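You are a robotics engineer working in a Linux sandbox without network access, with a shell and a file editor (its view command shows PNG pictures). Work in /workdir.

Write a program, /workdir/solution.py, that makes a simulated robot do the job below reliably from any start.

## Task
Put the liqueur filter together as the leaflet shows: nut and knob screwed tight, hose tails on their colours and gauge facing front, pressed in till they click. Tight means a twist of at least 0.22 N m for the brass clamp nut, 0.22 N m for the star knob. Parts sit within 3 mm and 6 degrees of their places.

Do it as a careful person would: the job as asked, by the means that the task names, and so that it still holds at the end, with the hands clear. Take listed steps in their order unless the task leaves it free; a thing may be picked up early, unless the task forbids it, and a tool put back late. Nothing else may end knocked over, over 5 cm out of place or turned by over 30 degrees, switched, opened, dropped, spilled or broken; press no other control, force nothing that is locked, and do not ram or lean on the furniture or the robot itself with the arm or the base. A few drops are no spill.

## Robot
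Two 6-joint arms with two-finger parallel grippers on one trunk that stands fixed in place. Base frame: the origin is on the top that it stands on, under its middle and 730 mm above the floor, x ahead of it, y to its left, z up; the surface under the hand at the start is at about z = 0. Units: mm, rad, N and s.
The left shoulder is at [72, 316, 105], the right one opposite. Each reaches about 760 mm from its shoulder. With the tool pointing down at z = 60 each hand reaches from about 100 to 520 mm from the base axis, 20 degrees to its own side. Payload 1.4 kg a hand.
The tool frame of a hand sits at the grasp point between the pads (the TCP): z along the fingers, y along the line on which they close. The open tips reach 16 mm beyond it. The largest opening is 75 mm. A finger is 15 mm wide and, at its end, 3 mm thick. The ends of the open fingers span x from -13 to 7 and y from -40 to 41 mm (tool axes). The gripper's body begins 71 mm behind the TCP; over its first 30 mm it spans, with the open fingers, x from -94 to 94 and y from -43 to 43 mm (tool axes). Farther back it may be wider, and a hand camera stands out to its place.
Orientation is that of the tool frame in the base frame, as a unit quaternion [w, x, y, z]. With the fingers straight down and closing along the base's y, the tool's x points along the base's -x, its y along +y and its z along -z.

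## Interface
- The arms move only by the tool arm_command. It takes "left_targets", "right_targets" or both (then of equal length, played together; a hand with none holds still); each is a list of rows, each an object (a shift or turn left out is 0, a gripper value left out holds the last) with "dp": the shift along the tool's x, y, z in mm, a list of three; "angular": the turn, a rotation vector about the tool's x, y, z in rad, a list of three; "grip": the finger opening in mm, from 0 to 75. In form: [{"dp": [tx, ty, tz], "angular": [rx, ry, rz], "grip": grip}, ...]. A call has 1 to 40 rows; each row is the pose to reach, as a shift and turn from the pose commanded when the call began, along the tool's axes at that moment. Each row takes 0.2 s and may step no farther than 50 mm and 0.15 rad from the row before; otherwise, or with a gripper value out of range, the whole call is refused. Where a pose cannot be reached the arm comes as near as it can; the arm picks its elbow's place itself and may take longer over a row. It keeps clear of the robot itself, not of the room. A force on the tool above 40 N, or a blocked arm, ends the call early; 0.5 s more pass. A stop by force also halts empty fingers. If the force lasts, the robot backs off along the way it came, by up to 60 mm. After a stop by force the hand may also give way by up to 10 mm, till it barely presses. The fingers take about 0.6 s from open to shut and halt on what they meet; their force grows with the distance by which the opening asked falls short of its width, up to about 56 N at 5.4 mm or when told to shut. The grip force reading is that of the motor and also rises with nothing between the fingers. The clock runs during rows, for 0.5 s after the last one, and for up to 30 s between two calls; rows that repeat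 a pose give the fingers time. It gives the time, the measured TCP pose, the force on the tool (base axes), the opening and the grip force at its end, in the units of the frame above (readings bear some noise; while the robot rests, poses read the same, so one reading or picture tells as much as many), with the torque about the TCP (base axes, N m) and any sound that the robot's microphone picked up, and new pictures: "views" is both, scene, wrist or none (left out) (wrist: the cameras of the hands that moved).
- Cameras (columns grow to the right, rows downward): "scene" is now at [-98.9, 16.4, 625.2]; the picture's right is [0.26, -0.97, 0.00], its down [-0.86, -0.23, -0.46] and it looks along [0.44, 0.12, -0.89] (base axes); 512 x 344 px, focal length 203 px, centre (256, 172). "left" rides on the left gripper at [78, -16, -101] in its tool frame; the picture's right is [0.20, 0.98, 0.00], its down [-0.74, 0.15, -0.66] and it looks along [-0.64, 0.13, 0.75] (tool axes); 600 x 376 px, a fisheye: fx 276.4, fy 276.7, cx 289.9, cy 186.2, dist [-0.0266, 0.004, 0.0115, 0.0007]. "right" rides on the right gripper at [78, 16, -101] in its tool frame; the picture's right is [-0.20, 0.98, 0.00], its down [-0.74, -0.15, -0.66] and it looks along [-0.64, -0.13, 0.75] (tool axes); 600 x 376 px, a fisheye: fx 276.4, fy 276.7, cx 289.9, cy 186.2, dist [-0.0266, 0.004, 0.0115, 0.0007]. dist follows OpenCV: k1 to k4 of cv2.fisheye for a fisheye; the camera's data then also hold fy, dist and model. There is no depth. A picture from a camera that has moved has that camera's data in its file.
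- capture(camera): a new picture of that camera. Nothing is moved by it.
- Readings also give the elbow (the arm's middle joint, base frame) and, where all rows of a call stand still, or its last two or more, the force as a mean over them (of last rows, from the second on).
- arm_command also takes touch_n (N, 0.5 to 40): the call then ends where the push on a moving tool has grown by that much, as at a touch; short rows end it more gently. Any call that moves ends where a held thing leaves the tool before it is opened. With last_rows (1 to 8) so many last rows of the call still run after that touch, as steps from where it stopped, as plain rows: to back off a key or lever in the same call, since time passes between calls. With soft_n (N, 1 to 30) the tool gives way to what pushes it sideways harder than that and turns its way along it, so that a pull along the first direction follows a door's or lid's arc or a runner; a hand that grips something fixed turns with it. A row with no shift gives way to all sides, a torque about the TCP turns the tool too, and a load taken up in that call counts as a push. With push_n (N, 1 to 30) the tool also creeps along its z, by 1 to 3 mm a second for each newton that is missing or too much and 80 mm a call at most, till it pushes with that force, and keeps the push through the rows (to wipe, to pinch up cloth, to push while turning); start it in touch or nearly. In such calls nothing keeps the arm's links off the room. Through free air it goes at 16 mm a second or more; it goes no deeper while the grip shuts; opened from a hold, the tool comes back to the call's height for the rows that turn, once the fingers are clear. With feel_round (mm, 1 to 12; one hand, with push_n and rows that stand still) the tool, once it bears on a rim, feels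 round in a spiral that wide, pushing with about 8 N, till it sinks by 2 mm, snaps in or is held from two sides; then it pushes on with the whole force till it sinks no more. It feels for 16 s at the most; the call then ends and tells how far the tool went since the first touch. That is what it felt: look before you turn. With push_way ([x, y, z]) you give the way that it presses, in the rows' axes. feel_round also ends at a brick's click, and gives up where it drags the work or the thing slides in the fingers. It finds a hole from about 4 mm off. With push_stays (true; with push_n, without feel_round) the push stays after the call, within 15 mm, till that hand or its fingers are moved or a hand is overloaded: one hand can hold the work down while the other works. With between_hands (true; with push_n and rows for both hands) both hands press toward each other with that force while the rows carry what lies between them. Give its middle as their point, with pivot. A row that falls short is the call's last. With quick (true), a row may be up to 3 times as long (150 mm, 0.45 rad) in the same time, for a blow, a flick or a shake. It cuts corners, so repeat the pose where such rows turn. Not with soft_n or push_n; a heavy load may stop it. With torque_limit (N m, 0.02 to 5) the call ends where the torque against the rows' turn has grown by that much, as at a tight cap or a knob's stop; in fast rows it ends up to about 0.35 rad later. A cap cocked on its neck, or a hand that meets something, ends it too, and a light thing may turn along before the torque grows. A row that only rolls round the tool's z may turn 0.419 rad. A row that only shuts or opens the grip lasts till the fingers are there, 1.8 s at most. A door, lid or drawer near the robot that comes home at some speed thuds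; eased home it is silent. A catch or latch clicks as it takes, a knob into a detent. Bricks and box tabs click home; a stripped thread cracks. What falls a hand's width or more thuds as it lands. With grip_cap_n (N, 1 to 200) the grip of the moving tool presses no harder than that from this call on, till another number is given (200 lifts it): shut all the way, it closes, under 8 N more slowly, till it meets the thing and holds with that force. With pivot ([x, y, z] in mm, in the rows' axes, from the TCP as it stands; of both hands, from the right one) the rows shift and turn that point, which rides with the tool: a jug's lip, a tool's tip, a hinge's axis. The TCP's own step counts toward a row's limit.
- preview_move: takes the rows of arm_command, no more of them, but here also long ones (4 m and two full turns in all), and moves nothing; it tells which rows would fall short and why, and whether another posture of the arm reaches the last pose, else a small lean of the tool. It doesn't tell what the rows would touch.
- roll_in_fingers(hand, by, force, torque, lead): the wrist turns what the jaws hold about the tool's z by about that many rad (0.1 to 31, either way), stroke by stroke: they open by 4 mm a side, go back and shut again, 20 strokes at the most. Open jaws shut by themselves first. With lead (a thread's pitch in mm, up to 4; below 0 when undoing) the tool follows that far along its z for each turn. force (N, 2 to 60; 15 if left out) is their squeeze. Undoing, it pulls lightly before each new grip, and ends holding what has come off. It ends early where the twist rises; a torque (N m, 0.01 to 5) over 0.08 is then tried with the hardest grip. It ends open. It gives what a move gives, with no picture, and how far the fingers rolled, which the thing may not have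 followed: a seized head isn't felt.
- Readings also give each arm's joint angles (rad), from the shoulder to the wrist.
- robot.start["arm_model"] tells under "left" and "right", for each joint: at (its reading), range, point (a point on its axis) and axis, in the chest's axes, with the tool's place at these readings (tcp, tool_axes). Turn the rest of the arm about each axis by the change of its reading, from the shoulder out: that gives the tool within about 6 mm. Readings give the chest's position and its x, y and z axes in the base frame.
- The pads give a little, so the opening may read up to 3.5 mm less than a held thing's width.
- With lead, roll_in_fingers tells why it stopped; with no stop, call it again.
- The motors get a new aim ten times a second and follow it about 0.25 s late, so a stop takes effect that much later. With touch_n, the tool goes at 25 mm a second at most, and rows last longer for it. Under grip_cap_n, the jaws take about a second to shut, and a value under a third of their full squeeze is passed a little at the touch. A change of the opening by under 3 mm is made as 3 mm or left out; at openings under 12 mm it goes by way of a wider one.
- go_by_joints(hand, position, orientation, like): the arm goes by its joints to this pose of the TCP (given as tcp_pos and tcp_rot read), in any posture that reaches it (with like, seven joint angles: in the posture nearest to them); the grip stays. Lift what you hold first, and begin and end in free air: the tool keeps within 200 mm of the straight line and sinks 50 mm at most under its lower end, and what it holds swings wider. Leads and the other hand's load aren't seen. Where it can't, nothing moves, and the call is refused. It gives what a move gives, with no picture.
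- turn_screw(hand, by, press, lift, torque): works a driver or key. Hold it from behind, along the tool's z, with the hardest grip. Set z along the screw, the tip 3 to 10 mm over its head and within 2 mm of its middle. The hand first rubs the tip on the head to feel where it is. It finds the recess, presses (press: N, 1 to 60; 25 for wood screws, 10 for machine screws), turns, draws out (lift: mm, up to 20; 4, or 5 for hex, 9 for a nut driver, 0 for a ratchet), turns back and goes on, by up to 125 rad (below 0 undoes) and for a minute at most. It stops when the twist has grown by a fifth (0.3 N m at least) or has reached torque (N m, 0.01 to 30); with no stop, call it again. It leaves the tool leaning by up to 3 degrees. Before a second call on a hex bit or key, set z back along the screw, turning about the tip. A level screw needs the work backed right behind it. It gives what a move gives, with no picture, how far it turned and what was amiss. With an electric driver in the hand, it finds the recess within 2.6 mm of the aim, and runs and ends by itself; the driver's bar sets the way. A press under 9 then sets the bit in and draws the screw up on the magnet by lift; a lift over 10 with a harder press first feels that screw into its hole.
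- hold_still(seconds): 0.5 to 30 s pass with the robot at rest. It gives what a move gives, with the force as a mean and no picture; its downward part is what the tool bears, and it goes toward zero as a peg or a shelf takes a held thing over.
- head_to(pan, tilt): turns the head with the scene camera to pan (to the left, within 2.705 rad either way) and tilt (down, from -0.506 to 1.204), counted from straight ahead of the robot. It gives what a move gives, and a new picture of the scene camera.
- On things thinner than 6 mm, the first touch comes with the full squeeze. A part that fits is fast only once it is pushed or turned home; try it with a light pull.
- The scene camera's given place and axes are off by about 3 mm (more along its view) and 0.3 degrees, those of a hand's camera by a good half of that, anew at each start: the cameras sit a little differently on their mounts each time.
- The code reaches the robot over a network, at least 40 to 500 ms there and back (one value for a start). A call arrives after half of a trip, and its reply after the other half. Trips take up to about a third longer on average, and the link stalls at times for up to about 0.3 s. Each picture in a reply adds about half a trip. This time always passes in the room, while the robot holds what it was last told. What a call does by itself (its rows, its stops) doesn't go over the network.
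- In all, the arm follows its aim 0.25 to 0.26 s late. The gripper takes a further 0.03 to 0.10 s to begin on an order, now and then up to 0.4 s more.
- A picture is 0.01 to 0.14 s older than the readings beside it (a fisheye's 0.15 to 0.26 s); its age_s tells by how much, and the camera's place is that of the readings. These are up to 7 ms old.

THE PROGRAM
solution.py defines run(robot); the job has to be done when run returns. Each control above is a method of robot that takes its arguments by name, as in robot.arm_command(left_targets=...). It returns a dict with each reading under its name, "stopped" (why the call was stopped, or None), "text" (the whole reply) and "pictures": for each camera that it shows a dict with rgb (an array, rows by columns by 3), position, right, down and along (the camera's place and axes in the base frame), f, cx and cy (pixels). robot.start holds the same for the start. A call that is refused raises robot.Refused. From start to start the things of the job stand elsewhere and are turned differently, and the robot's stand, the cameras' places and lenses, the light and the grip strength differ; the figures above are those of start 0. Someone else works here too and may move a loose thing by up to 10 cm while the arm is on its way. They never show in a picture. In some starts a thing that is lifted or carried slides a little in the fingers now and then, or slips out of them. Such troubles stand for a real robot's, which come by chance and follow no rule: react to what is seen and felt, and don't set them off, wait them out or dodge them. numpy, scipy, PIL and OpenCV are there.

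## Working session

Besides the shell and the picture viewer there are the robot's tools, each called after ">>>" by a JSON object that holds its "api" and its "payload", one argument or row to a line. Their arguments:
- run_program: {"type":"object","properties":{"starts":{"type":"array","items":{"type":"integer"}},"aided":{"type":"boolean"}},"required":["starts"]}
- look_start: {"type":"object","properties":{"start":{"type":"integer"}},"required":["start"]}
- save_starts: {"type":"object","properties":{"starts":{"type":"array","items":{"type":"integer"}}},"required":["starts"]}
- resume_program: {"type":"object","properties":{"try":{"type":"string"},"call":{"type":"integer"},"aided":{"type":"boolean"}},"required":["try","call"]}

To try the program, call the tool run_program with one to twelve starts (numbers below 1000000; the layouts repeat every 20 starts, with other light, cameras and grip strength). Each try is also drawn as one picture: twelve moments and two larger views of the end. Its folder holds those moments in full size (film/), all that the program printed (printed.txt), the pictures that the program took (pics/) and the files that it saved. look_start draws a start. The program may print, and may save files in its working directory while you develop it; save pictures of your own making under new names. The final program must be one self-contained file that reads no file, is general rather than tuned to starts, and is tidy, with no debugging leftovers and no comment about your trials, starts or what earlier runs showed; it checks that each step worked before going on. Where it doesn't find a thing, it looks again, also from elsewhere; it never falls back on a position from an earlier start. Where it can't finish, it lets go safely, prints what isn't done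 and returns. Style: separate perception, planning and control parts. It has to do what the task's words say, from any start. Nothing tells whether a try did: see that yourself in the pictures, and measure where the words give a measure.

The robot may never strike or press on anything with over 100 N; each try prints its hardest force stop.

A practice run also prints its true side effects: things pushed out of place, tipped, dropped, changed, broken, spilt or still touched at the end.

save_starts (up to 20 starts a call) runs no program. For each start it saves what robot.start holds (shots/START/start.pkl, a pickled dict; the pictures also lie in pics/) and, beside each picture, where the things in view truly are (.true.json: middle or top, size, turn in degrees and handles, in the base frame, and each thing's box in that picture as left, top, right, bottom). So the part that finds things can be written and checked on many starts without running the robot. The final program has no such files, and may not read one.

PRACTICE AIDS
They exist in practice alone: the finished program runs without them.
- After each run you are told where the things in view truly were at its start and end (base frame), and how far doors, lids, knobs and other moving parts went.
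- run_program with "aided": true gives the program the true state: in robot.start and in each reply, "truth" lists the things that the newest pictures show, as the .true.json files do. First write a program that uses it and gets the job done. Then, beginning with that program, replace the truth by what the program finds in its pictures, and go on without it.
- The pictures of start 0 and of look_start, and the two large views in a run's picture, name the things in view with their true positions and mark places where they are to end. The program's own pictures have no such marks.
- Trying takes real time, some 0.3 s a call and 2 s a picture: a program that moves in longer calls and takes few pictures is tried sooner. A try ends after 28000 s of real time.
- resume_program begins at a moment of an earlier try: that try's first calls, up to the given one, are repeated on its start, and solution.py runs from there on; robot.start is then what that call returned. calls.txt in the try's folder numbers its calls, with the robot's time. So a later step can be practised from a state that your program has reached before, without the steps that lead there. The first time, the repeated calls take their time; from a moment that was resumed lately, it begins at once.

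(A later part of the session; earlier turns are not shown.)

```bash
cd /workdir && wc -l src/*.py && cat src/a_geometry.py src/b_models.py
```

```text
   342 src/a_geometry.py
   153 src/b_models.py
   548 src/c_vision.py
   587 src/d_planning.py
   241 src/e_control.py
   239 src/f_scout.py
   388 src/g_job.py
  2498 total
from dataclasses import dataclass
from functools import cached_property, lru_cache
from itertools import product

import cv2
import numpy as np
from scipy.optimize import least_squares
from scipy.sparse.csgraph import dijkstra
from scipy.spatial import ConvexHull, cKDTree
from scipy.spatial.transform import Rotation

# ======================================================================================
# Geometry
# ======================================================================================

EX, EY, UP = np.eye(3)
DOWN = np.diag([-1.0, 1, -1])
HANDS = ("left", "right")


def vec(*values):
    return np.array(values, float)


def unit(v):
    return v / (np.linalg.norm(v, axis=-1, keepdims=True) + 1e-12)


def norm(v):
    return float(np.linalg.norm(v))


def cross(a, b):
    return vec(a[1] * b[2] - a[2] * b[1], a[2] * b[0] - a[0] * b[2], a[0] * b[1] - a[1] * b[0])


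def flat(v):
    return vec(v[0], v[1], 0)


def turn(rotvec):
    return cv2.Rodrigues(np.asarray(rotvec, float))[0]


def spin(axis, degrees):
    return turn(np.asarray(axis, float) * np.radians(degrees))


def rotvec(R):
    return Rotation.from_matrix(R).as_rotvec()


def swing(a, b):
    """The smallest rotation that takes direction a to direction b."""
    axis = cross(a, b)
    return turn(unit(axis) * np.arctan2(norm(axis), np.dot(a, b)))


def between(a, b):
    return float(np.degrees(np.arctan2(norm(cross(a, b)), np.dot(a, b))))


def heading(v):
    return float(np.degrees(np.arctan2(v[1], v[0])))


def wrap(degrees):
    return (degrees + 180) % 360 - 180


def circle(radius, z=0.0, count=24):
    a = (np.arange(count) + 0.5) * 2 * np.pi / count
    return np.c_[radius * np.cos(a), radius * np.sin(a), np.full(count, float(z))]


def corners(xs, ys, zs):
    return np.array([(x, y, z) for x in xs for y in ys for z in zs], float)


class Pose:
    """A rigid transform: a position in mm and a rotation matrix."""

    def __init__(self, p=(0, 0, 0), R=None):
        self.p = np.array(p, float)
        self.R = np.eye(3) if R is None else np.array(R, float)

    def __call__(self, points):
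        return np.asarray(points, float) @ self.R.T + self.p

    def __matmul__(self, other):
        return Pose(self(other.p), self.R @ other.R)

    @property
    def inv(self):
        return Pose(-self.p @ self.R, self.R.T)

    @property
    def axis(self):
        return self.R[:, 2]

    @property
    def yaw(self):
        return heading(self.R[:, 0])

    @property
    def tilt(self):
        return between(self.axis, UP)

    def shifted(self, shift):
        return Pose(self.p + shift, self.R)

    def turned(self, R, about=None):
        about = self.p if about is None else about
        return Pose(about + R @ (self.p - about), R @ self.R)

    def stepped(self, step):
        return Pose(self.p + step[:3], turn(step[3:]) @ self.R)

    def minus(self, other):
        """The step (shift, rotation vector) that leads from the other pose to this one."""
        return np.r_[self.p - other.p, rotvec(self.R @ other.R.T)]

    def toward(self, other, share):
        return self.stepped(other.minus(self) * share)


class Solid:
    """The convex hull of some points, with an optional convex bore taken out of it."""

    def __init__(self, points, bore=None, colour=None):
        self.points, self.colour = np.asarray(points, float), colour
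        self.faces = self._faces(self.points)
        self.low, self.high = self.points.min(0), self.points.max(0)
        self.bore = None if bore is None else self._faces(bore)

    @staticmethod
    def _faces(points):
        return np.unique(ConvexHull(points).equations.round(5), axis=0)

    @staticmethod
    def _clip(faces, eye, rays, grow):
        gap = faces[:, :3] @ eye + faces[:, 3] - grow
        rate = rays @ faces[:, :3].T
        t = -gap / np.where(np.abs(rate) < 1e-9, 1e-9, rate)
        return np.where(rate <= -1e-9, t, 0).max(1), np.where(rate > -1e-9, t, 1e6).min(1)

    def entry(self, eye, rays, grow=0.0):
        """How far unit rays from the eye travel before they meet the solid."""
        near, far = self._clip(self.faces, eye, rays, grow)
        if self.bore is not None:
            hole_near, hole_far = self._clip(self.bore, eye, rays, -grow)
            near = np.where((hole_near <= near) & (near <= hole_far), hole_far, near)
        return np.where(near < far, near, np.inf)

    @staticmethod
    def excess(faces, points):
        return (points @ faces[:, :3].T + faces[:, 3]).max(1)

    def distance(self, points):
        """A lower bound of each point's distance from the hull; negative inside."""
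        return self.excess(self.faces, points)


def blunt(outward, slopes):
    """The normals of the two faces that meet at each point of a level edge, from their elevations."""
    return np.stack([outward * np.cos(a) + UP * np.sin(a) for a in np.radians(slopes)], 1)


class Shape:
    """A thing's solids and the edges that a camera can see on it."""

    def __init__(self, step=2.5):
        self.step = step
        self.solids, self.cones = [], []
        self.points, self.tangents, self.sides = np.zeros((0, 3)), np.zeros((0, 3)), np.zeros((0, 2, 3))

    def add(self, points, tangents, sides=0.0):
        """Adds edge points. A blunt edge, given with its two faces' normals, shows only on the outline."""
        self.points = np.vstack([self.points, points])
        self.tangents = np.vstack([self.tangents, np.broadcast_to(tangents, points.shape)])
        self.sides = np.vstack([self.sides, np.broadcast_to(sides, (len(points), 2, 3))])
        return self

    def ring(self, radius, z, at=Pose(), step=None, slopes=None):
        points = circle(radius, z, max(12, int(2 * np.pi * radius / (step or self.step))))
        sides = 0.0 if slopes is None else blunt(unit(points * [1, 1, 0]), slopes) @ at.R.T
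        return self.add(at(points), unit(np.cross(UP, points)) @ at.R.T, sides)

    def line(self, a, b, step=None):
        a, b = vec(*a), vec(*b)
        count = max(2, int(norm(b - a) / (step or self.step)))
        return self.add(a + np.outer((np.arange(count) + 0.5) / count, b - a), unit(b - a))

    def tube(self, radius, low, high, bore=0.0, top_radius=None, at=Pose(), rings=True, colour=None):
        top_radius = radius if top_radius is None else top_radius
        hull = np.vstack([circle(radius, low, 28), circle(top_radius, high, 28)])
        hole = at(np.vstack([circle(bore, low - 1, 20), circle(bore, high + 1, 20)])) if bore else None
        self.solids.append(Solid(at(hull), hole, colour))
        self.cones.append((at, radius, low, top_radius, high))
        if rings:
            self.ring(radius, low, at).ring(top_radius, high, at)
            if bore:
                self.ring(bore, low, at).ring(bore, high, at)
        return self

    def drum(self, radius, low, high, chamfer, at=Pose(), colour=None):
        """A cylinder with chamfered rims."""
        rims = [(radius - chamfer, low, (-90, -45)), (radius, low + chamfer, (-45, 0)),
                (radius, high - chamfer, (0, 45)), (radius - chamfer, high, (45, 90))]
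        self.solids.append(Solid(at(np.vstack([circle(r, z, 24) for r, z, _ in rims])), None, colour))
        self.cones.append((at, radius, low + chamfer, radius, high - chamfer))
        for r, z, slopes in rims:
            self.ring(r, z, at, slopes=slopes)
        return self

    def prism(self, outline, low, high, step=None, colour=None):
        lower = np.c_[outline, np.full(len(outline), low)]
        upper = np.c_[outline, np.full(len(outline), high)]
        self.solids.append(Solid(np.vstack([lower, upper]), None, colour))
        for i in range(len(outline)):
            self.line(lower[i - 1], lower[i], step).line(upper[i - 1], upper[i], step)
            self.line(lower[i], upper[i], step)
        return self

    def block(self, half_x, half_y, low, high, step=None):
        return self.prism(vec(half_x, half_y) * [[1, 1], [-1, 1], [-1, -1], [1, -1]], low, high, step)

    def edges(self, eye):
        """Edge points and their tangents, with the outlines of round parts as seen from the eye."""
        shown = np.einsum("ijk,ik->ij", self.sides, eye - self.points).prod(1) <= 0
        points, tangents = [self.points[shown]], [self.tangents[shown]]
        for at, r0, z0, r1, z1 in self.cones:
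            e = at.inv(eye)
            reach = (r0 + (r1 - r0) * (e[2] - z0) / (z1 - z0)) / max(norm(e[:2]), 1e-6)
            if abs(reach) < 0.95 and z1 - z0 > 3:
                count = max(2, int((z1 - z0) / min(self.step, 2.0)))
                for side in (1, -1):
                    out = turn(UP * (np.arctan2(e[1], e[0]) + side * np.arccos(reach)))[:, 0]
                    a, b = at(out * r0 + UP * z0), at(out * r1 + UP * z1)
                    points.append(a + np.outer((np.arange(count) + 0.5) / count, b - a))
                    tangents.append(np.tile(unit(b - a), (count, 1)))
        return np.vstack(points), np.vstack(tangents)

    @cached_property
    def hull(self):
        return np.vstack([s.points for s in self.solids])

    @cached_property
    def ball(self):
        middle = (self.hull.min(0) + self.hull.max(0)) / 2
        return middle, np.linalg.norm(self.hull - middle, axis=1).max()

    @cached_property
    def skin(self):
        """Points about 4 mm apart all over the outside."""
        points = [self.points]
        for solid in self.solids:
            for a, b, c in solid.points[ConvexHull(solid.points).simplices]:
                count = int(max(norm(b - a), norm(c - a), norm(c - b)) / 3) + 1
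                u, v = np.array([(i, j) for i in range(count + 1) for j in range(count + 1 - i)]).T / count
                face = a + np.outer(u, b - a) + np.outer(v, c - a)
                points.append(face if solid.bore is None else face[solid.excess(solid.bore, face) > 0])
        points = np.vstack(points)
        return points[np.unique(np.floor(points / 4), axis=0, return_index=True)[1]]

    def gap(self, points, most=30.0):
        """About how far the nearest of some points is, up to a limit."""
        for solid in self.solids:
            near = points[((points > solid.low - most) & (points < solid.high + most)).all(1)]
            if len(near):
                most = min(most, solid.distance(near).min())
        return most

    def entry(self, eye, rays, grow=0.0):
        return np.min([s.entry(eye, rays, grow) for s in self.solids], axis=0)

    def distance(self, points):
        return np.min([s.distance(points) for s in self.solids], axis=0)


def angle_about(axis, a, b):
    a, b = a - axis * (a @ axis), b - axis * (b @ axis)
    return np.arctan2(axis @ cross(a, b), a @ b)


class Chain:
    """One arm's kinematics: a turning base, three parallel joints and a two-joint wrist."""

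    def __init__(self, model, chest):
        used = [i for i, axis in enumerate(model["axis"]) if any(axis)]
        self.home = np.array(model["at"])[used]
        self.low, self.high = np.array(model["range"])[used].T
        self.points = np.array(model["point"])[used] + chest
        self.axes = unit(np.array(model["axis"])[used])
        self.tool = Pose(np.array(model["tcp"]) + chest,
                         Rotation.from_matrix(np.array(model["tool_axes"]).T).as_matrix())
        p, a = self.points, self.axes
        self.wrist = p[5] + a[5] * ((p[4] - p[5]) @ a[5])
        self.foot = flat(p[0])

    def frames(self, q):
        """The tool's pose, and a point on and the direction of every joint's axis."""
        link, points, axes = Pose(), [], []
        for point, axis, angle in zip(self.points, self.axes, q - self.home):
            points.append(link(point))
            axes.append(link.R @ axis)
            link = link @ Pose().turned(turn(axis * angle), point)
        return link @ self.tool, np.array(points), np.array(axes)

    def pose(self, q):
        return self.frames(q)[0]

    def jacobian(self, q, point=None):
        tool, points, axes = self.frames(q)
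        return np.vstack([np.cross(axes, (tool.p if point is None else point) - points).T, axes.T])

    def solve(self, pose):
        """The joint angles for a pose, whatever their limits; None if it is too far away."""
        p, a = self.points, self.axes
        motion = pose @ self.tool.inv
        swivel = angle_about(a[0], cross(a[1], UP), motion(self.wrist) - p[0])
        motion = motion.turned(turn(-a[0] * swivel), p[0])
        last = motion.R @ a[5]
        fifth = unit(cross(a[3], last)) * np.sign(cross(a[3], a[5]) @ a[4])
        bend = angle_about(a[3], a[4], fifth)
        bent = turn(a[3] * bend)
        span = motion(self.wrist) - bent @ (self.wrist - p[3]) - p[1]
        upper, fore = p[2] - p[1], p[3] - p[2]
        cosine = (span @ span - upper @ upper - fore @ fore) / (2 * norm(upper) * norm(fore))
        if abs(cosine) > 0.999:
            return None
        elbow = np.arccos(cosine) - angle_about(a[2], upper, fore)
        shoulder = angle_about(a[1], upper + turn(a[2] * elbow) @ fore, span)
        lean = angle_about(fifth, bent @ a[5], last)
        roll = angle_about(last, fifth, motion.R @ a[4])
        q = self.home + [swivel, shoulder, elbow, bend - shoulder - elbow, lean, roll]
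        middle = (self.low + self.high) / 2
        return middle + (q - middle + np.pi) % (2 * np.pi) - np.pi

    def room(self, q):
        """The least angle that is left to any joint's end."""
        return float(np.min(np.minimum(q - self.low, self.high - q)))
from a_geometry import *
# ======================================================================================
# Models of the hand and the parts
# ======================================================================================


PAD_POINT = vec(1.5, 0, 11)


@lru_cache(maxsize=None)
def hand_shape(hand, width):
    """The gripper at an opening in whole mm, with the outline that its own camera sees."""
    shape = Shape(2.0)
    tip = [(7, 0, 16), (7, 2.7, 16), (-4, 0, 15), (-4, 2.7, 15)]
    kink = [(7, 0, -12), (7, 7.5, -12), (-28, 0, -12), (-28, 5, -12)]
    root = [(7, 23, -50), (7, 23, -68), (7, 3, -68), (-84, 3, -62), (-84, 23, -68), (-84, 3, -68)]
    outline = [(7.3, 18.5, -38.5), (7.2, 7.6, -12.1), (7.1, 2.7, 15.9), (6.6, 0.2, 15.4),
               (-4.3, 0, 14.8), (-23.1, 0.5, -6), (-42.2, 1.9, -27.5)]
    for side in (1, -1):
        for points in (tip + kink, kink + root):
            shape.solids.append(Solid((np.array(points) + EY * width / 2) * [1, side, 1]))
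        line = (np.array(outline) + EY * width / 2) * [1, side, 1]
        for a, b in zip(line, line[1:]):
            shape.line(a, b)
    shape.solids.append(Solid(corners((8, -92), (-48, 48), (-63, -200))))
    return shape


@lru_cache(maxsize=None)
def hand_body(hand, width):
    """All of a hand that can meet something: fingers, body, camera and wrist."""
    side = 16 if hand == "right" else -16
    camera = np.vstack([corners((64, 94), (side - 20, side + 20), (-90, -132)), corners((8,), (-25, 25), (-105, -150))])
    body = Shape()
    body.solids = hand_shape(hand, width).solids[:4] + [
        Solid(corners((8, -94), (-45, 45), (-68, -135))), Solid(camera),
        Solid(corners((-5, -120), (-38, 38), (-135, -275)))]
    body.bulk = np.vstack([solid.points for solid in body.solids[4:]])
    return body


DECK, BOSS_TOP, SLEEVE_TOP, THREAD_TOP, ROD_TOP = 40.0, 52.1, 97.4, 110.5, 161.0
PORTS = {"blue tail": vec(-80, -24, DECK), "yellow tail": vec(80, -24, DECK), "gauge": vec(-80, 28, DECK)}


def base_shape():
    shape = Shape().block(114.6, 64.9, 2.8, 13, 6).block(104.9, 49.8, 13, DECK, 4)
    for port in PORTS.values():
        shape.ring(15.15, 0.6, Pose(port)).ring(7.0, 0.6, Pose(port))
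    shape.tube(32.4, DECK, BOSS_TOP - 2.2).ring(30.2, BOSS_TOP)
    shape.tube(32.4, BOSS_TOP - 2.2, BOSS_TOP, top_radius=30.2, rings=False)
    return shape.tube(7.9, BOSS_TOP, SLEEVE_TOP).tube(6.1, SLEEVE_TOP, THREAD_TOP).tube(3.9, THREAD_TOP, ROD_TOP)


def knob_shape():
    angles = np.arange(72) * np.pi / 36
    rays = np.c_[np.cos(angles), np.sin(angles), 0 * angles]
    star = rays * (18.8 + 1.2 * np.cos(6 * angles))[:, None]
    along = unit(np.roll(star, -1, 0) - np.roll(star, 1, 0))
    shape = Shape(1.8)
    for inset, z, slopes in ((0, 13.3, (-90, 0)), (0, 24.4, (0, 50)), (2, 26, (50, 90))):
        shape.add(star - inset * rays + UP * z, along, blunt(np.cross(along, UP), slopes))
    shape.solids.append(Solid(np.vstack([0.96 * star[::6] + UP * z for z in (13.3, 25)]), None, "dark"))
    return shape.tube(10.7, 0, 13.3, colour="dark")


def tail_shape(colour):
    shape = Shape(1.5).tube(5, -12, 0).drum(12, 0, 16, 0.8, colour=colour)
    for low in (16, 22.7, 29.4):
        shape.tube(6.2, low, low + 6.6, top_radius=4.5, rings=False)
    return shape.ring(4.5, 36.6)


def gauge_shape():
    dial = Pose((0, 0, 36.8), spin(EX, 90))
    shape = Shape(1.8).tube(5, -12, 0).prism(circle(9.3, 0, 6)[:, :2], 0, 15.5, colour="gold")
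    shape.drum(22.5, -9, 9, 0.7, dial, "dark").ring(19.8, 9.2, dial)
    shape.solids.append(Solid(dial(np.vstack([circle(20.1, 8), circle(20.1, 9.1)])), None, "light"))
    return shape


def bowl_shape():
    shape = Shape(4.0).tube(41, 0, 4.2).tube(37, 4.2, 85, rings=False).ring(37, 85, step=3)
    shape.tube(14, 88, 105, 6, rings=False).ring(14, 88, step=2)
    return shape.ring(14, 105, step=1.2).ring(6, 105, step=1.5)


def lying(height, rolls=(0,), count=16):
    return [Pose(UP * height, spin(UP, yaw) @ spin(EY, 90) @ spin(UP, roll))
            for yaw in np.arange(count) * 360 / count for roll in rolls]


def upright(height=0.0, yaws=(0,)):
    return [Pose(UP * height, spin(UP, yaw)) for yaw in yaws]


@dataclass(eq=False)
class Kind:
    """A sort of part: its shape, the coloured spot by which it is found, and how it may rest."""

    name: str
    shape: Shape
    colours: tuple
    radii: tuple
    middle: float
    rests: list
    count: int = 1
    round: bool = True
    support: float = 0.6
    squeeze: float = 30.0
    lies: tuple = (np.eye(3),)


@dataclass(eq=False)
class Part:
    """A part and where it is: in the base frame, or in the tool frame while a hand holds it."""

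    kind: Kind
    pose: Pose
    mounted: bool = False

    @property
    def middle(self):
        return self.pose(self.kind.shape.ball[0])


BOARD_TOP, RAIL_TOP, RACK_TOP = 8.0, 16.0, 21.0
SIDEWAYS = spin(EY, 90)
TAIL_RESTS = upright(RACK_TOP) + lying(16)
GAUGE_RESTS = upright(RACK_TOP, range(0, 360, 30)) + lying(14, (90, 270)) + lying(20, (45, 135, 225, 315))
GAUGE_RESTS += lying(23, (0, 180))
BOWL_RESTS = upright(6) + [Pose(UP * 6, spin(UP, yaw) @ spin(EY, 10)) for yaw in range(0, 360, 60)]

BASE = base_shape()
DISC_BOARD, BOWL_BOARD = Shape().block(109, 135, 0, BOARD_TOP, 8), Shape().block(135, 130, 0, BOARD_TOP, 8)
BOARD_FIXTURES = [(Shape().block(15, 90, BOARD_TOP, RACK_TOP - 0.5), Pose((-85, 0, 0)))]
PLATE = Shape().block(36, 100, 0, 10)
PLATES = [(PLATE, Pose((60, y, 0))) for y in (300, -300)]
NECK = Shape(1.0).tube(14, DECK + 93, DECK + 110, 6).tube(3.9, DECK + 110, ROD_TOP)
SEAL = Kind("seal", Shape().tube(41.5, 0, 5, 33.8, colour="red"), ("red",), (32, 43), 3, upright(RAIL_TOP),
            squeeze=10)
DISC = Kind("drain disc", Shape().tube(28.8, 0, 9.8, 8.8, colour="teal"), ("teal",), (9, 29), 5, upright(5), 4)
PAD = Kind("filter pad", Shape().tube(29, 0, 4, 9, colour="light"), ("white",), (10, 28), 2, upright(RAIL_TOP), 3,
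           squeeze=6)
NUT = Kind("clamp nut", Shape(2.0).tube(18.45, 0, 14, 6.6, colour="gold"), ("gold",), (0, 18), 7, upright(6))
KNOB = Kind("star knob", knob_shape(), ("dark",), (0, 19), 18, upright(6, (0, 15, 30, 45)), round=False)
BOWL = Kind("bowl", bowl_shape(), (), (), 105, BOWL_RESTS, support=0.38)
BLUE = Kind("blue tail", tail_shape("blue"), ("blue",), (0, 12), 8, TAIL_RESTS, lies=(SIDEWAYS,))
YELLOW = Kind("yellow tail", tail_shape("yellow"), ("yellow",), (0, 12), 8, TAIL_RESTS, lies=(SIDEWAYS,))
GAUGE = Kind("gauge", gauge_shape(), ("dark", "white"), (0, 17), 36.8, GAUGE_RESTS, round=False,
             lies=(spin(EX, 90), spin(EX, -90)))
FITTINGS = (GAUGE, BLUE, YELLOW)
KINDS = (SEAL, DISC, PAD, NUT, KNOB, BOWL, BLUE, YELLOW, GAUGE)
```

```bash
cd /workdir && cat src/d_planning.py
```

```text
from c_vision import *
# ======================================================================================
# Planning
# ======================================================================================


class Trouble(Exception):
    """A step did not work out as planned."""


class NoWay(Trouble):
    """An arm cannot get to a place."""


class Lost(Trouble):
    """A part is no longer where it was last known to be."""

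    def __init__(self, kind, place):
        super().__init__(f"the {kind.name} is gone from where it was")
        self.kind, self.place = kind, place


class World:
    """What is known of the table: the base, the parts that are not in a hand, the boards and their fixtures."""

    def __init__(self):
        self.base, self.parts, self.boards, self.fixtures = None, [], [], list(PLATES)
        self.wall = -430.0

    def things(self, without=None):
        things = [(part.kind.shape, part.pose) for part in self.parts if part is not without]
        return things + ([(BASE, self.base)] if self.base else [])

    def loose(self, kind):
        return [part for part in self.parts if part.kind is kind and not part.mounted]

    def mounted(self, kind):
        return [part for part in self.parts if part.kind is kind and part.mounted]

    def add_boards(self, boards):
        self.boards, self.fixtures = boards, list(PLATES)
        for shape, pose in boards:
            self.wall = min(self.wall, pose.p[1] - 255)
            if shape is BOWL_BOARD:
                self.fixtures += [(fixture, pose @ place) for fixture, place in BOARD_FIXTURES]

    def move_base(self, pose):
        """Takes note that the base, and all that is mounted on it, stands at a pose."""
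        pose = Pose(flat(pose.p), spin(UP, pose.yaw))
        for part in self.parts:
            if part.mounted:
                part.pose = pose @ self.base.inv @ part.pose
        self.base = pose

    def grounded(self, part):
        """A part's pose, lifted if it was seen lower than what it lies on."""
        points = part.pose(part.kind.shape.hull)
        return part.pose.shifted(UP * max((self.floor(points) - points[:, 2]).max(), 0))

    def floor(self, points):
        """The height of the table or the board under each point."""
        heights = np.zeros(len(points))
        for shape, pose in self.boards:
            heights[shape.distance(pose.inv(points * [1, 1, 0] + UP * 4)) < 3] = BOARD_TOP
        return heights


def hand_turn(azimuth, pitch):
    """The tool's axes with level jaws and the fingers leaning toward the azimuth by the pitch."""
    return spin(UP, azimuth) @ spin(EY, -pitch) @ DOWN


def radial_pose(arm, azimuth, reach, height, pitch):
    return Pose(arm.chain.foot + spin(UP, azimuth) @ vec(reach, 0, height), hand_turn(azimuth, pitch))


def straight(arm, start, goal, spare=-0.02):
    """Joint waypoints for a straight move, or None if a part of it is out of reach."""
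    step = goal.minus(start)
    count = int(max(norm(step[:3]) / 12, norm(step[3:]) / 0.06)) + 1
    path = [arm.chain.solve(start.stepped(step * (i + 1) / count)) for i in range(count)]
    return None if any(q is None or arm.room(q) < spare for q in path) else path


def raised(arm, q, height):
    """The posture lifted to a height; the fingers lean outward where the wrist can bend no further."""
    pose = arm.chain.pose(q)
    if pose.p[2] >= height:
        return q
    for inward in range(0, 200, 20):
        place = pose.p + UP * (height - pose.p[2]) - unit(flat(pose.p) - arm.chain.foot) * inward
        lifted = arm.chain.solve(Pose(place, pose.R))
        if lifted is not None:
            return np.clip(lifted, arm.chain.low + arm.offset + 0.03, arm.chain.high + arm.offset - 0.03)
    return q


def beads(a, b, radius, count):
    """A row of spheres (x, y, z, radius) that stands for a link."""
    return np.c_[np.linspace(a, b, count), np.full(count, radius)]


def link_spheres(tool, joints):
    """Spheres for an arm's stand and upper arm, and for the rest of it."""
    foot = joints[0] * [1, 1, 0]
    lower = [beads(foot + (-5, -62, 58), foot + (-5, 62, 58), 42, 3), beads(foot + UP * 104, joints[1], 48, 2),
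             beads(joints[1], joints[2], 36, 7)]
    upper = [beads(joints[2], joints[3], 36, 7), beads(tool((-55, 0, -240)), tool((-44, 0, -80)), 58, 4),
             beads(tool((75, 0, -110)), tool((0, 0, -25)), 40, 3)]
    return np.vstack(lower), np.vstack(upper)


HEAD_POST = np.vstack([beads(vec(0, 0, 0), vec(0, 0, 20), 50, 2), beads(vec(0, 0, 40), vec(-90, 0, 640), 32, 16)])


class Space:
    """Tells how much room one arm has, with its load, among the things and the rest of the robot."""

    FREE, TRAVEL_HEIGHT, BACK = 18.0, 55.0, 470.0

    def __init__(self, world, arm, without=None, other_parked=False):
        self.world, self.arm = world, arm
        other = arm.other.chain.frames(arm.other.parking if other_parked else arm.other.q)
        things = world.things(without) + world.fixtures
        self.points = np.vstack([pose(shape.skin) for shape, pose in things])
        self.tree = cKDTree(self.points)
        self.spheres = np.vstack([HEAD_POST, *link_spheres(*other[:2])])
        self.back = max([self.BACK] + [part.pose.p[0] + 45 for part in world.parts])

    def self_gap(self, q, width, load=None):
        """The least clearance from the rest of the robot and from the room's walls."""
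        tool, joints, _ = self.arm.chain.frames(q)
        body = hand_body(self.arm.hand, round(width))
        (lower, upper), bulk = link_spheres(tool, joints), tool(body.bulk)
        spheres, links, hull = np.vstack([self.spheres, lower[:-2]]), np.vstack([lower[5:], upper[:7]]), tool(body.hull)
        apart = np.linalg.norm(links[:, None, :3] - self.spheres[:, :3], axis=-1) - self.spheres[:, 3] - links[:, 3:]
        gaps = [body.distance(tool.inv(spheres[:, :3])) - spheres[:, 3], apart,
                links[:, 1] - links[:, 3] - self.world.wall, hull[:, 1] - self.world.wall,
                self.back + 0.5 * hull[:, 2] - hull[:, 0], bulk[:, 2] - 4 - 1.8 * self.world.floor(bulk)]
        if load:
            gaps.append(load.kind.shape.distance((tool @ load.pose).inv(spheres[:, :3])) - spheres[:, 3])
        return min(gap.min() for gap in gaps)

    def gap(self, q, width, load=None):
        """The least clearance in a posture, up to 30 mm."""
        tool = self.arm.chain.pose(q)
        near = self.points[self.tree.query_ball_point(tool((-10, 0, -70)), 165, return_sorted=False)]
        gap = min(self.self_gap(q, width, load), hand_body(self.arm.hand, round(width)).gap(tool.inv(near)))
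        if load:
            held, shape = tool @ load.pose, load.kind.shape
            near = self.points[self.tree.query_ball_point(held(shape.ball[0]), shape.ball[1] + 30)]
            gap = min(gap, shape.gap(held.inv(near)))
        return gap

    def over_floor(self, tool, width):
        """How far the fingers are above the table or the board."""
        hull = tool(hand_body(self.arm.hand, round(width)).hull)
        return (hull[:, 2] - self.world.floor(hull)).min()

    def lowest(self, q, width, load):
        tool = self.arm.chain.pose(q)
        points = tool(hand_body(self.arm.hand, round(width)).hull)
        points = np.vstack([points, (tool @ load.pose)(load.kind.shape.hull)]) if load else points
        return tool.p, points[:, 2].min()

    def stations(self, q, width, load):
        """Postures through which the arm may get away from one, or get to it."""
        arm, pose = self.arm, self.arm.chain.pose(q)
        stations = [raised(arm, q, height) for height in (90, 140, 190, 240, 300) if height > pose.p[2] + 15]
        if self.gap(q, width, load) < self.FREE + 5:
            side = unit(flat(pose.R[:, 0]))
            ways = (-pose.axis * 50, UP * 30, UP * 60, side * 45 + UP * 8, -side * 45 + UP * 8)
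            exits = [e for e in (arm.joints(pose.shifted(way)) for way in ways) if e is not None]
            stations += exits + [raised(arm, e, 230) for e in exits]
        azimuth = heading(pose.p - arm.chain.foot)
        tucks = [arm.joints(radial_pose(arm, azimuth, *rest)) for rest in ((250, 215, 22), (270, 310, 48))]
        return stations + [tuck for tuck in tucks if tuck is not None]

    def way_out(self, width, distance):
        """Joint waypoints by which the open hand best leaves what it has let go."""
        arm, pose, options = self.arm, self.arm.pose, []
        for i, way in enumerate((-pose.axis, unit(UP - pose.axis), UP, unit(flat(-pose.axis) + UP * 0.4))):
            path = straight(arm, pose, pose.shifted(way * distance))
            if path:
                options.append((min(4, *(self.gap(q, width) for q in path)) - 0.2 * i, path))
        path = np.linspace(arm.q, raised(arm, arm.q, pose.p[2] + distance), 6)[1:]
        options.append((min(4, *(self.gap(q, width) for q in path)) - 1, path))
        return max(options, key=lambda option: option[0])[1]

    def route(self, start, goal, width, load=None):
        """The postures between which the arm gets safely to the goal by turning its joints evenly."""
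        nodes = np.array([start, goal] + self.stations(start, width, load) + self.stations(goal, width, load))
        ends = [(self.gap(q, width, load), *self.lowest(q, width, load)) for q in (start, goal)]

        @lru_cache(maxsize=None)
        def passable(a, b):
            count = int(lengths[a, b] / 14) + 2
            for i in np.argsort(np.arange(count + 1) * 0.618 % 1)[::-1]:
                q = nodes[a] + (nodes[b] - nodes[a]) * i / count
                place, low = self.lowest(q, width, load)
                need = min([self.FREE] + [gap - 1.5 + 0.25 * max(norm(place - p) - 40, 0) for gap, p, _ in ends])
                level = min([self.TRAVEL_HEIGHT] + [z - 2 + norm(flat(place - p)) * 0.7 for _, p, z in ends])
                if low < level or self.gap(q, width, load) < need:
                    return False
            return True

        lengths = np.linalg.norm((nodes[:, None] - nodes) * [350, 300, 300, 220, 170, 110], axis=-1)
        costs = lengths + 25
        while True:
            total, before = dijkstra(costs, indices=1, return_predecessors=True)
            if not np.isfinite(total[0]):
                raise NoWay("there is no free way for the arm")
            order = [0]
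            while order[-1] != 1:
                order.append(before[order[-1]])
            blocked = next((leg for leg in zip(order, order[1:]) if not passable(*leg)), None)
            if blocked is None:
                return nodes[order]
            costs[blocked] = costs[blocked[::-1]] = np.inf


def parking(world, arm):
    """A posture that keeps the arm high and out of the other one's way."""
    side, space = 1 if arm.hand == "left" else -1, Space(world, arm)
    postures = [arm.joints(radial_pose(arm, side * azimuth, 230, 205, 19)) for azimuth in (45, 25, 0)]
    return next((q for q in postures if space.self_gap(q, 75) > 25), postures[-1])


def shortfall(value, enough):
    return max(0.0, 1 - value / enough) ** 2


def posture_cost(arm, q):
    """Favours postures away from the joints' ends and with little roll."""
    return 2 * shortfall(arm.room(q), 0.15) + 0.12 * (q[5] ** 2 + 2 * (q[4] - np.pi / 2) ** 2)


@dataclass(eq=False)
class Grasp:
    """The tool's pose in a part's frame. Grasps of one family differ only by a turn about its axis."""

    tool: Pose
    width: float
    opening: float
    family: tuple
    cost: float = 0.0


@lru_cache(maxsize=None)
def grasps(kind):
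    """All the ways to take a part between the pads."""

    def make(point, azimuth, pitch, width, opening, family, cost=0.0):
        R = hand_turn(azimuth, pitch)
        return Grasp(Pose(point - R @ PAD_POINT, R), width, opening, (pitch, *family), cost + min(abs(pitch) / 60, 1) ** 2)

    around, pitches = range(0, 360, 15), (-40, -30, -20, -10, 0, 10, 20, 28, 35, 42, 48)
    steep = (-105, -90, -75, -62, -56, -52, -48, *pitches, 55, 59, 62, 75, 90, 105)
    if kind is GAUGE:
        rim = [make(UP * 34, az, p, 44.7, 64, (az,), 0.7 * (-55 < p < -15)) for az in (90, 270) for p in steep]
        askew = [Grasp(grasp.tool.turned(spin(EY, angle), UP * 36.8), 44.7, 64, (*grasp.family, angle), grasp.cost + 0.3)
                 for grasp in rim if abs(grasp.family[0]) > 60 for angle in (-45, -25, 25, 45)]
        return rim + askew + [make(UP * 34, az, p, 18, 40, (az,), 1) for az in (0, 180) for p in steep]
    if kind is SEAL:
        return [make(spin(UP, az + side) @ vec(37.6, 0, z), az, p, 7.7, 26, (side, z), cost)
                for z, cost in ((7.5, 0), (6, 1)) for az in around for side in (90, -90) for p in pitches]
    heights, width, opening = {DISC: ((8.5,), 57.6, 75), PAD: ((3, 6), 58, 75), NUT: ((9,), 36.9, 58),
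                               KNOB: ((14, 19), 39.5, 60), BOWL: ((95,), 27, 52)}.get(kind, ((9.5,), 24, 44))
    return [make(UP * z, az, p, width, opening, (z,), 0.5 * i) for i, z in enumerate(heights) for az in around
            for p in (steep if kind in (BLUE, YELLOW, KNOB) else pitches)]


def centred(held, grasp):
    """A part's pose in the tool frame once the closing pads have centred and squared it."""
    meant = grasp.tool.inv
    return Pose(held.p * [1, 0, 1] + meant.p * EY, meant.R)


@dataclass(eq=False)
class Goal:
    """Where a part is to go.

    The seats are the poses that will do, on the base or else on the table. The part comes straight
    down from the entry height, may be let go up to the drop height, and is turned by the twist or
    pressed with the force. A faced part is held so that the camera sees its front or its back.
    A fitting may first be stood in its port for a better grasp.
    """

    seats: list
    entry: float
    drop: float = 0.0
    twist: float = 0.0
    force: float = 0.0
    on_base: bool = True
    faced: bool = False
    stand: "Goal" = None


@dataclass
class Placing:
    seat: Pose
    release: float
    cost: float


@dataclass
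class Transfer:
    arm: object
    part: Part
    grasp: Grasp
    goal: Goal
    cost: float


def cheapest(options):
    return min((option for option in options if option), key=lambda option: option.cost, default=None)


def level(tool):
    """Whether the jaws close along a line that is about level."""
    return abs(tool.R[2, 1]) < 0.3


def opened(width):
    """The opening at which a held part is let go."""
    return min(width + 12, 75)


def placing(space, held, width, goal):
    """The best way to bring a part, held at a pose in the tool frame, to its goal; or None."""
    arm, opening, options = space.arm, opened(width), []
    if goal.force and goal.faced and abs(unit(held.inv(arm.mount.p) - UP * GAUGE.middle)[1]) < 0.35:
        return None
    for seat in goal.seats:
        at = space.world.base @ seat if goal.on_base else seat
        tool = at @ held.inv
        tools = [tool.shifted(UP * goal.entry), tool.shifted(UP * goal.drop)]
        tools += [tools[1].turned(spin(UP, -goal.twist), at.p)] * bool(goal.twist)
        postures = [arm.joints(pose, 0.04) for pose in tools] if tool.axis[2] < -0.4 and level(tool) else [None]
        if all(q is not None for q in postures):
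            give = arm.give(postures[1], -UP * goal.force)
            if not goal.force or arm.room(postures[1] + give) > 0 and space.self_gap(postures[1] + give, width) > 0:
                cost = max(posture_cost(arm, q) for q in postures) + (norm(give) / 0.21) ** 2
                options.append((cost, seat, tool, postures[0]))
    best = None
    for cost, seat, tool, above in sorted(options, key=lambda option: option[0]):
        if best and cost > best.cost:
            break
        release, least = None, space.gap(above, opening)
        for z in np.linspace(goal.drop, 0, int(goal.drop / 3) + 1):
            q = arm.joints(tool.shifted(UP * z))
            gap = -1 if q is None or space.over_floor(tool.shifted(UP * z), opening) < 0.5 else space.gap(q, opening)
            if gap < 2.5:
                break
            release, least = z, least if goal.drop else min(least, gap)
        if release is not None and least > 2.5:
            best = cheapest([best, Placing(seat, release, cost + release / 25 + 3 * shortfall(least, 10))])
            if goal.drop:
                break
    return best


APPROACH = 62.0


class Planner:
    """Chooses the arm, the grasp and, if need be, a stop on the way for the next move of a part."""

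    GOOD = 5.0

    def __init__(self, world, arms, shunned):
        self.world, self.arms, self.shunned = world, arms, shunned
        self.spaces, self.placings = {}, {}

    def space(self, arm, without=None):
        if (arm, without) not in self.spaces:
            self.spaces[arm, without] = Space(self.world, arm, without, True)
        return self.spaces[arm, without]

    def picks(self, arm, pose, choice):
        """The grasps with which an arm reaches a part at a pose, with their costs and postures."""
        for grasp in choice:
            tool = pose @ grasp.tool
            if tool.axis[2] > -0.55 or not level(tool):
                continue
            postures = [arm.joints(tool.shifted(shift), 0.04) for shift in (0 * UP, -tool.axis * APPROACH, UP * 25)]
            if all(q is not None for q in postures) and self.space(arm).over_floor(tool, grasp.opening) > 0.6:
                cost = grasp.cost + max(posture_cost(arm, q) for q in postures) + 40 * tool.R[2, 1] ** 2
                cost += 2.5 * sum(other is arm and norm(tool.p - at.p) < 40 and norm(tool.minus(at)[3:]) < 0.4
                                for other, at in self.shunned)
                yield cost + 0.02 * max(between(tool.axis, -UP) - 35, 0), grasp, postures

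    def transfer(self, arm, part, goal, pose=None):
        """The cheapest way for an arm to take a part, where it is or at another pose, to a goal."""
        def key(grasp):
            return arm, goal, grasp.family if goal.on_base else grasp

        choice = [grasp for grasp in grasps(part.kind) if self.placings.get(key(grasp), True)]
        space, best = self.space(arm, part if pose else None), None
        for cost, grasp, (low, high, _) in sorted(self.picks(arm, pose or self.world.grounded(part), choice), key=lambda pick: pick[0]):
            if best and cost >= best.cost:
                break
            if key(grasp) not in self.placings:
                self.placings[key(grasp)] = placing(self.space(arm, part), grasp.tool.inv, grasp.width, goal)
            way = self.placings[key(grasp)]
            if way and not (best and cost + way.cost >= best.cost):
                gap = min(space.gap(q, grasp.opening) for q in (low, (low + high) / 2, high))
                if gap > 2:
                    best = cheapest([best, Transfer(arm, part, grasp, goal, cost + way.cost + 5 * shortfall(gap, 10))])
        return best

    def onward(self, part, goal, pose=None):
        """The cheapest move of a part to its goal or, for a fitting, just into its port."""
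        best = cheapest(self.transfer(arm, part, goal, pose) for arm in self.arms)
        away = norm((pose or part.pose).p - self.world.base(goal.seats[0].p)) > 15
        if goal.stand and away and not (best and best.cost < self.GOOD):
            stood = cheapest(self.transfer(arm, part, goal.stand, pose) for arm in self.arms)
            if stood:
                stood.cost += 1.5
            best = cheapest([best, stood])
        return best

    def relay(self, part, goal):
        """A move of a part to a place on the table from where it can go on."""
        stops = [(self.onward(part, goal, pose), pose) for pose in table_seats(self.world, self.arms, part)]
        stops = sorted(((move.cost, pose) for move, pose in stops if move), key=lambda stop: stop[0])
        for slack in (0.7, 2, np.inf):
            near = [stop for stop in stops if stop[0] <= stops[0][0] + slack]
            stop = Goal([pose for _, pose in near], 30, on_base=False)
            move = cheapest(self.transfer(arm, part, stop) for arm in self.arms) if near else None
            if move:
                move.cost += near[-1][0] + 1
                return move

    def next_move(self, parts, goal):
        best = cheapest(self.onward(part, goal) for part in parts)
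        if not best or best.cost > 2 * self.GOOD:
            best = cheapest([best, self.relay(best.part if best else parts[0], goal)])
        if not best:
            raise Trouble(f"no hand can bring the {parts[0].kind.name} to its place")
        return best


def table_seats(world, arms, part, spots=5):
    """Poses in which a part can be laid on free places of the bare table."""
    things = world.things(part) + world.fixtures + world.boards
    tree = cKDTree(np.vstack([pose(shape.skin) for shape, pose in things] + [circle(70), circle(30)])[:, :2])
    places = np.mgrid[110:440:10, -360:500:10].reshape(2, -1).T.astype(float)
    room = tree.query(places)[0] - np.linalg.norm(part.kind.shape.hull - part.kind.shape.ball[0], axis=1).mean()
    reaches = np.sort([np.linalg.norm(places - arm.chain.foot[:2], axis=1) for arm in arms], axis=0)
    costs = ((reaches[0] - 310) / 100) ** 2 + (np.maximum(reaches[-1] - 420, 0) / 200) ** 2 - np.minimum(room, 70) / 25
    chosen = []
    for i in np.argsort(costs):
        if room[i] > 22 and len(chosen) < spots and all(norm(places[i] - other) > 70 for other in chosen):
            chosen.append(places[i])
    seats = []
    for place, yaw, lie in product(chosen, range(0, 360, 20), part.kind.lies):
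        R = spin(UP, yaw) @ lie
        middle = R @ part.kind.shape.ball[0]
        seats.append(Pose((*place - middle[:2], -(part.kind.shape.hull @ R[2]).min()), R))
    return seats


STACK = (DISC, PAD, DISC, PAD, DISC, PAD, DISC)
STACK_HEIGHTS = BOSS_TOP + np.r_[0, np.cumsum([10 if kind is DISC else 4 for kind in STACK])]
NUT_SEAT, BOWL_SEAT, KNOB_SEAT, THREAD_TRAVEL = STACK_HEIGHTS[-1], DECK + 5, DECK + 110, 8.0
YAWS = range(0, 360, 15)


def rod_goal(height, drop, twist=0.0):
    """The goal of a part that goes down over the rod."""
    return Goal(upright(height, YAWS), ROD_TOP + 9 - height, drop, twist)


def port_goal(kind):
    """The goal of a fitting. Only the gauge has a front."""
    seats = [Pose(PORTS[kind.name], spin(UP, yaw)) for yaw in YAWS]
    return Goal(seats if kind.round else seats[:1], 24, force=28, faced=not kind.round, stand=Goal(seats, 24, 6))


@dataclass
class Strokes:
    """How a hand turns something about the upright through a point: the sweep of its azimuth in degrees."""

    arm: object
    point: np.ndarray
    depth: float
    pitch: float
    sweep: float = 0.0
    cost: float = 0.0

    def tool(self, angle, lift=0.0, lean=0.0):
        R = hand_turn(heading(self.point - self.arm.chain.foot) + angle, self.pitch + lean)
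        return Pose(self.point + UP * lift - R[:, 2] * self.depth, R)

    @property
    def angle(self):
        return wrap(heading(self.arm.pose.R[:, 1]) - 90 - heading(self.point - self.arm.chain.foot))

    def arc(self, end, sink=0.0):
        """Joint waypoints from where the tool is to an angle."""
        stops = np.linspace((self.angle, 0), (end, -sink), int(abs(end - self.angle) / 5) + 2)[1:]
        path = [self.arm.joints(self.tool(angle, lift), -0.04) for angle, lift in stops]
        if any(q is None for q in path):
            raise Trouble("a turn of the hand is out of reach")
        return path


def plan_strokes(world, arms, point, depth):
    """The strokes with the widest sweep and the least lean."""
    options = []
    for arm in arms:
        space = Space(world, arm, other_parked=True)
        for pitch in (0, 6, 12, 18, 24, 30):
            strokes = Strokes(arm, point, depth, pitch)
            for sweep in range(10, 91, 10):
                postures = [arm.joints(strokes.tool(angle), 0.03) for angle in (0, sweep, -sweep)]
                if any(q is None or space.self_gap(q, 58) < 8 for q in postures):
                    break
                strokes.sweep = sweep
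                strokes.cost = 90 / sweep + pitch / 8 + posture_cost(arm, postures[0])
            options.append(strokes if strokes.sweep >= 20 else None)
    if not cheapest(options):
        raise Trouble("no hand can turn anything on the rod")
    return cheapest(options)


def footprint_gap(world, base):
    """How far the base's foot would be from everything else on the table."""
    others = [(part.kind.shape, part.pose) for part in world.parts if not part.mounted] + world.boards + world.fixtures
    points = np.vstack([pose(shape.points) for shape, pose in others] + [circle(50)])
    return np.linalg.norm(np.maximum(np.abs(base.inv(points)[:, :2]) - (115, 65), 0), axis=1).min()


def spot_cost(arms, base):
    """What speaks against assembling the filter with the base at a pose."""
    def outside(value, low, high):
        return max(low - value, value - high, 0) / 20

    near, far = sorted(norm(base.p - arm.chain.foot) for arm in arms)
    ports = [min(outside(norm(flat(base(port)) - arm.chain.foot), 210, 350) for arm in arms) for port in PORTS.values()]
    return outside(near, 245, 295) ** 2 + 0.03 * outside(far, 0, 420) ** 2 + sum(cost ** 2 for cost in ports) / 2


def base_spot(world, arms):
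    """The next stop on a free way to the best spot for the base, and how much better that spot is."""
    start = world.base
    least = min(18.0, footprint_gap(world, start) - 1)

    @lru_cache(maxsize=None)
    def clear(x, y):
        return footprint_gap(world, start.shifted((x, y, 0))) >= least

    def passable(a, b):
        return all(clear(*np.round(point / 5) * 5) for point in np.linspace(a, b, int(norm(b - a) / 10) + 2))

    shifts = np.mgrid[-280:60:10, -200:201:10].reshape(2, -1).T.astype(float)
    costs = [spot_cost(arms, start.shifted((*shift, 0))) + norm(shift) / 200 for shift in shifts]
    for shift in shifts[np.argsort(costs)]:
        if clear(*shift):
            for corner in (shift, shift * [1, 0], shift * [0.7, 0], shift * [0, 1]):
                if passable(0 * shift, corner) and passable(corner, shift):
                    stop = corner if norm(corner) > 20 else shift
                    return start.p + (*stop, 0), spot_cost(arms, start) - spot_cost(arms, start.shifted((*shift, 0)))
    return start.p, 0.0


def sleeve_hold(spot, R):
    """The tool's pose that has the base's sleeve deep between the pads."""
    return Pose(spot + UP * 84 - R @ vec(-4, 0, -6), R)


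def haul_grip(world, arms, spot):
    """The arm and the tool's axes for sliding the base to a spot, with the pull along the pads."""
    options, way = [], unit(spot - world.base.p)
    for arm in arms:
        space = Space(world, arm, other_parked=True)
        for azimuth in range(-120, 121, 10):
            R = hand_turn(azimuth, 46)
            tools = [sleeve_hold(p, R) for p in (world.base.p, (world.base.p + spot) / 2, spot + way * 35)]
            postures = [arm.joints(tool, 0.2) for tool in (tools[0].shifted(-R[:, 2] * 80), *tools)]
            if all(q is not None for q in postures) and min(space.gap(q, 50) for q in postures[:2]) > 3:
                cost = max(posture_cost(arm, q) for q in postures) + (R[:, 1] @ way) ** 2
                options.append((cost + 4 * shortfall(min(space.self_gap(q, 16) for q in postures), 25), arm, R))
    if not options:
        raise Trouble("the base is out of reach")
    return min(options, key=lambda option: option[0])[1:]
```

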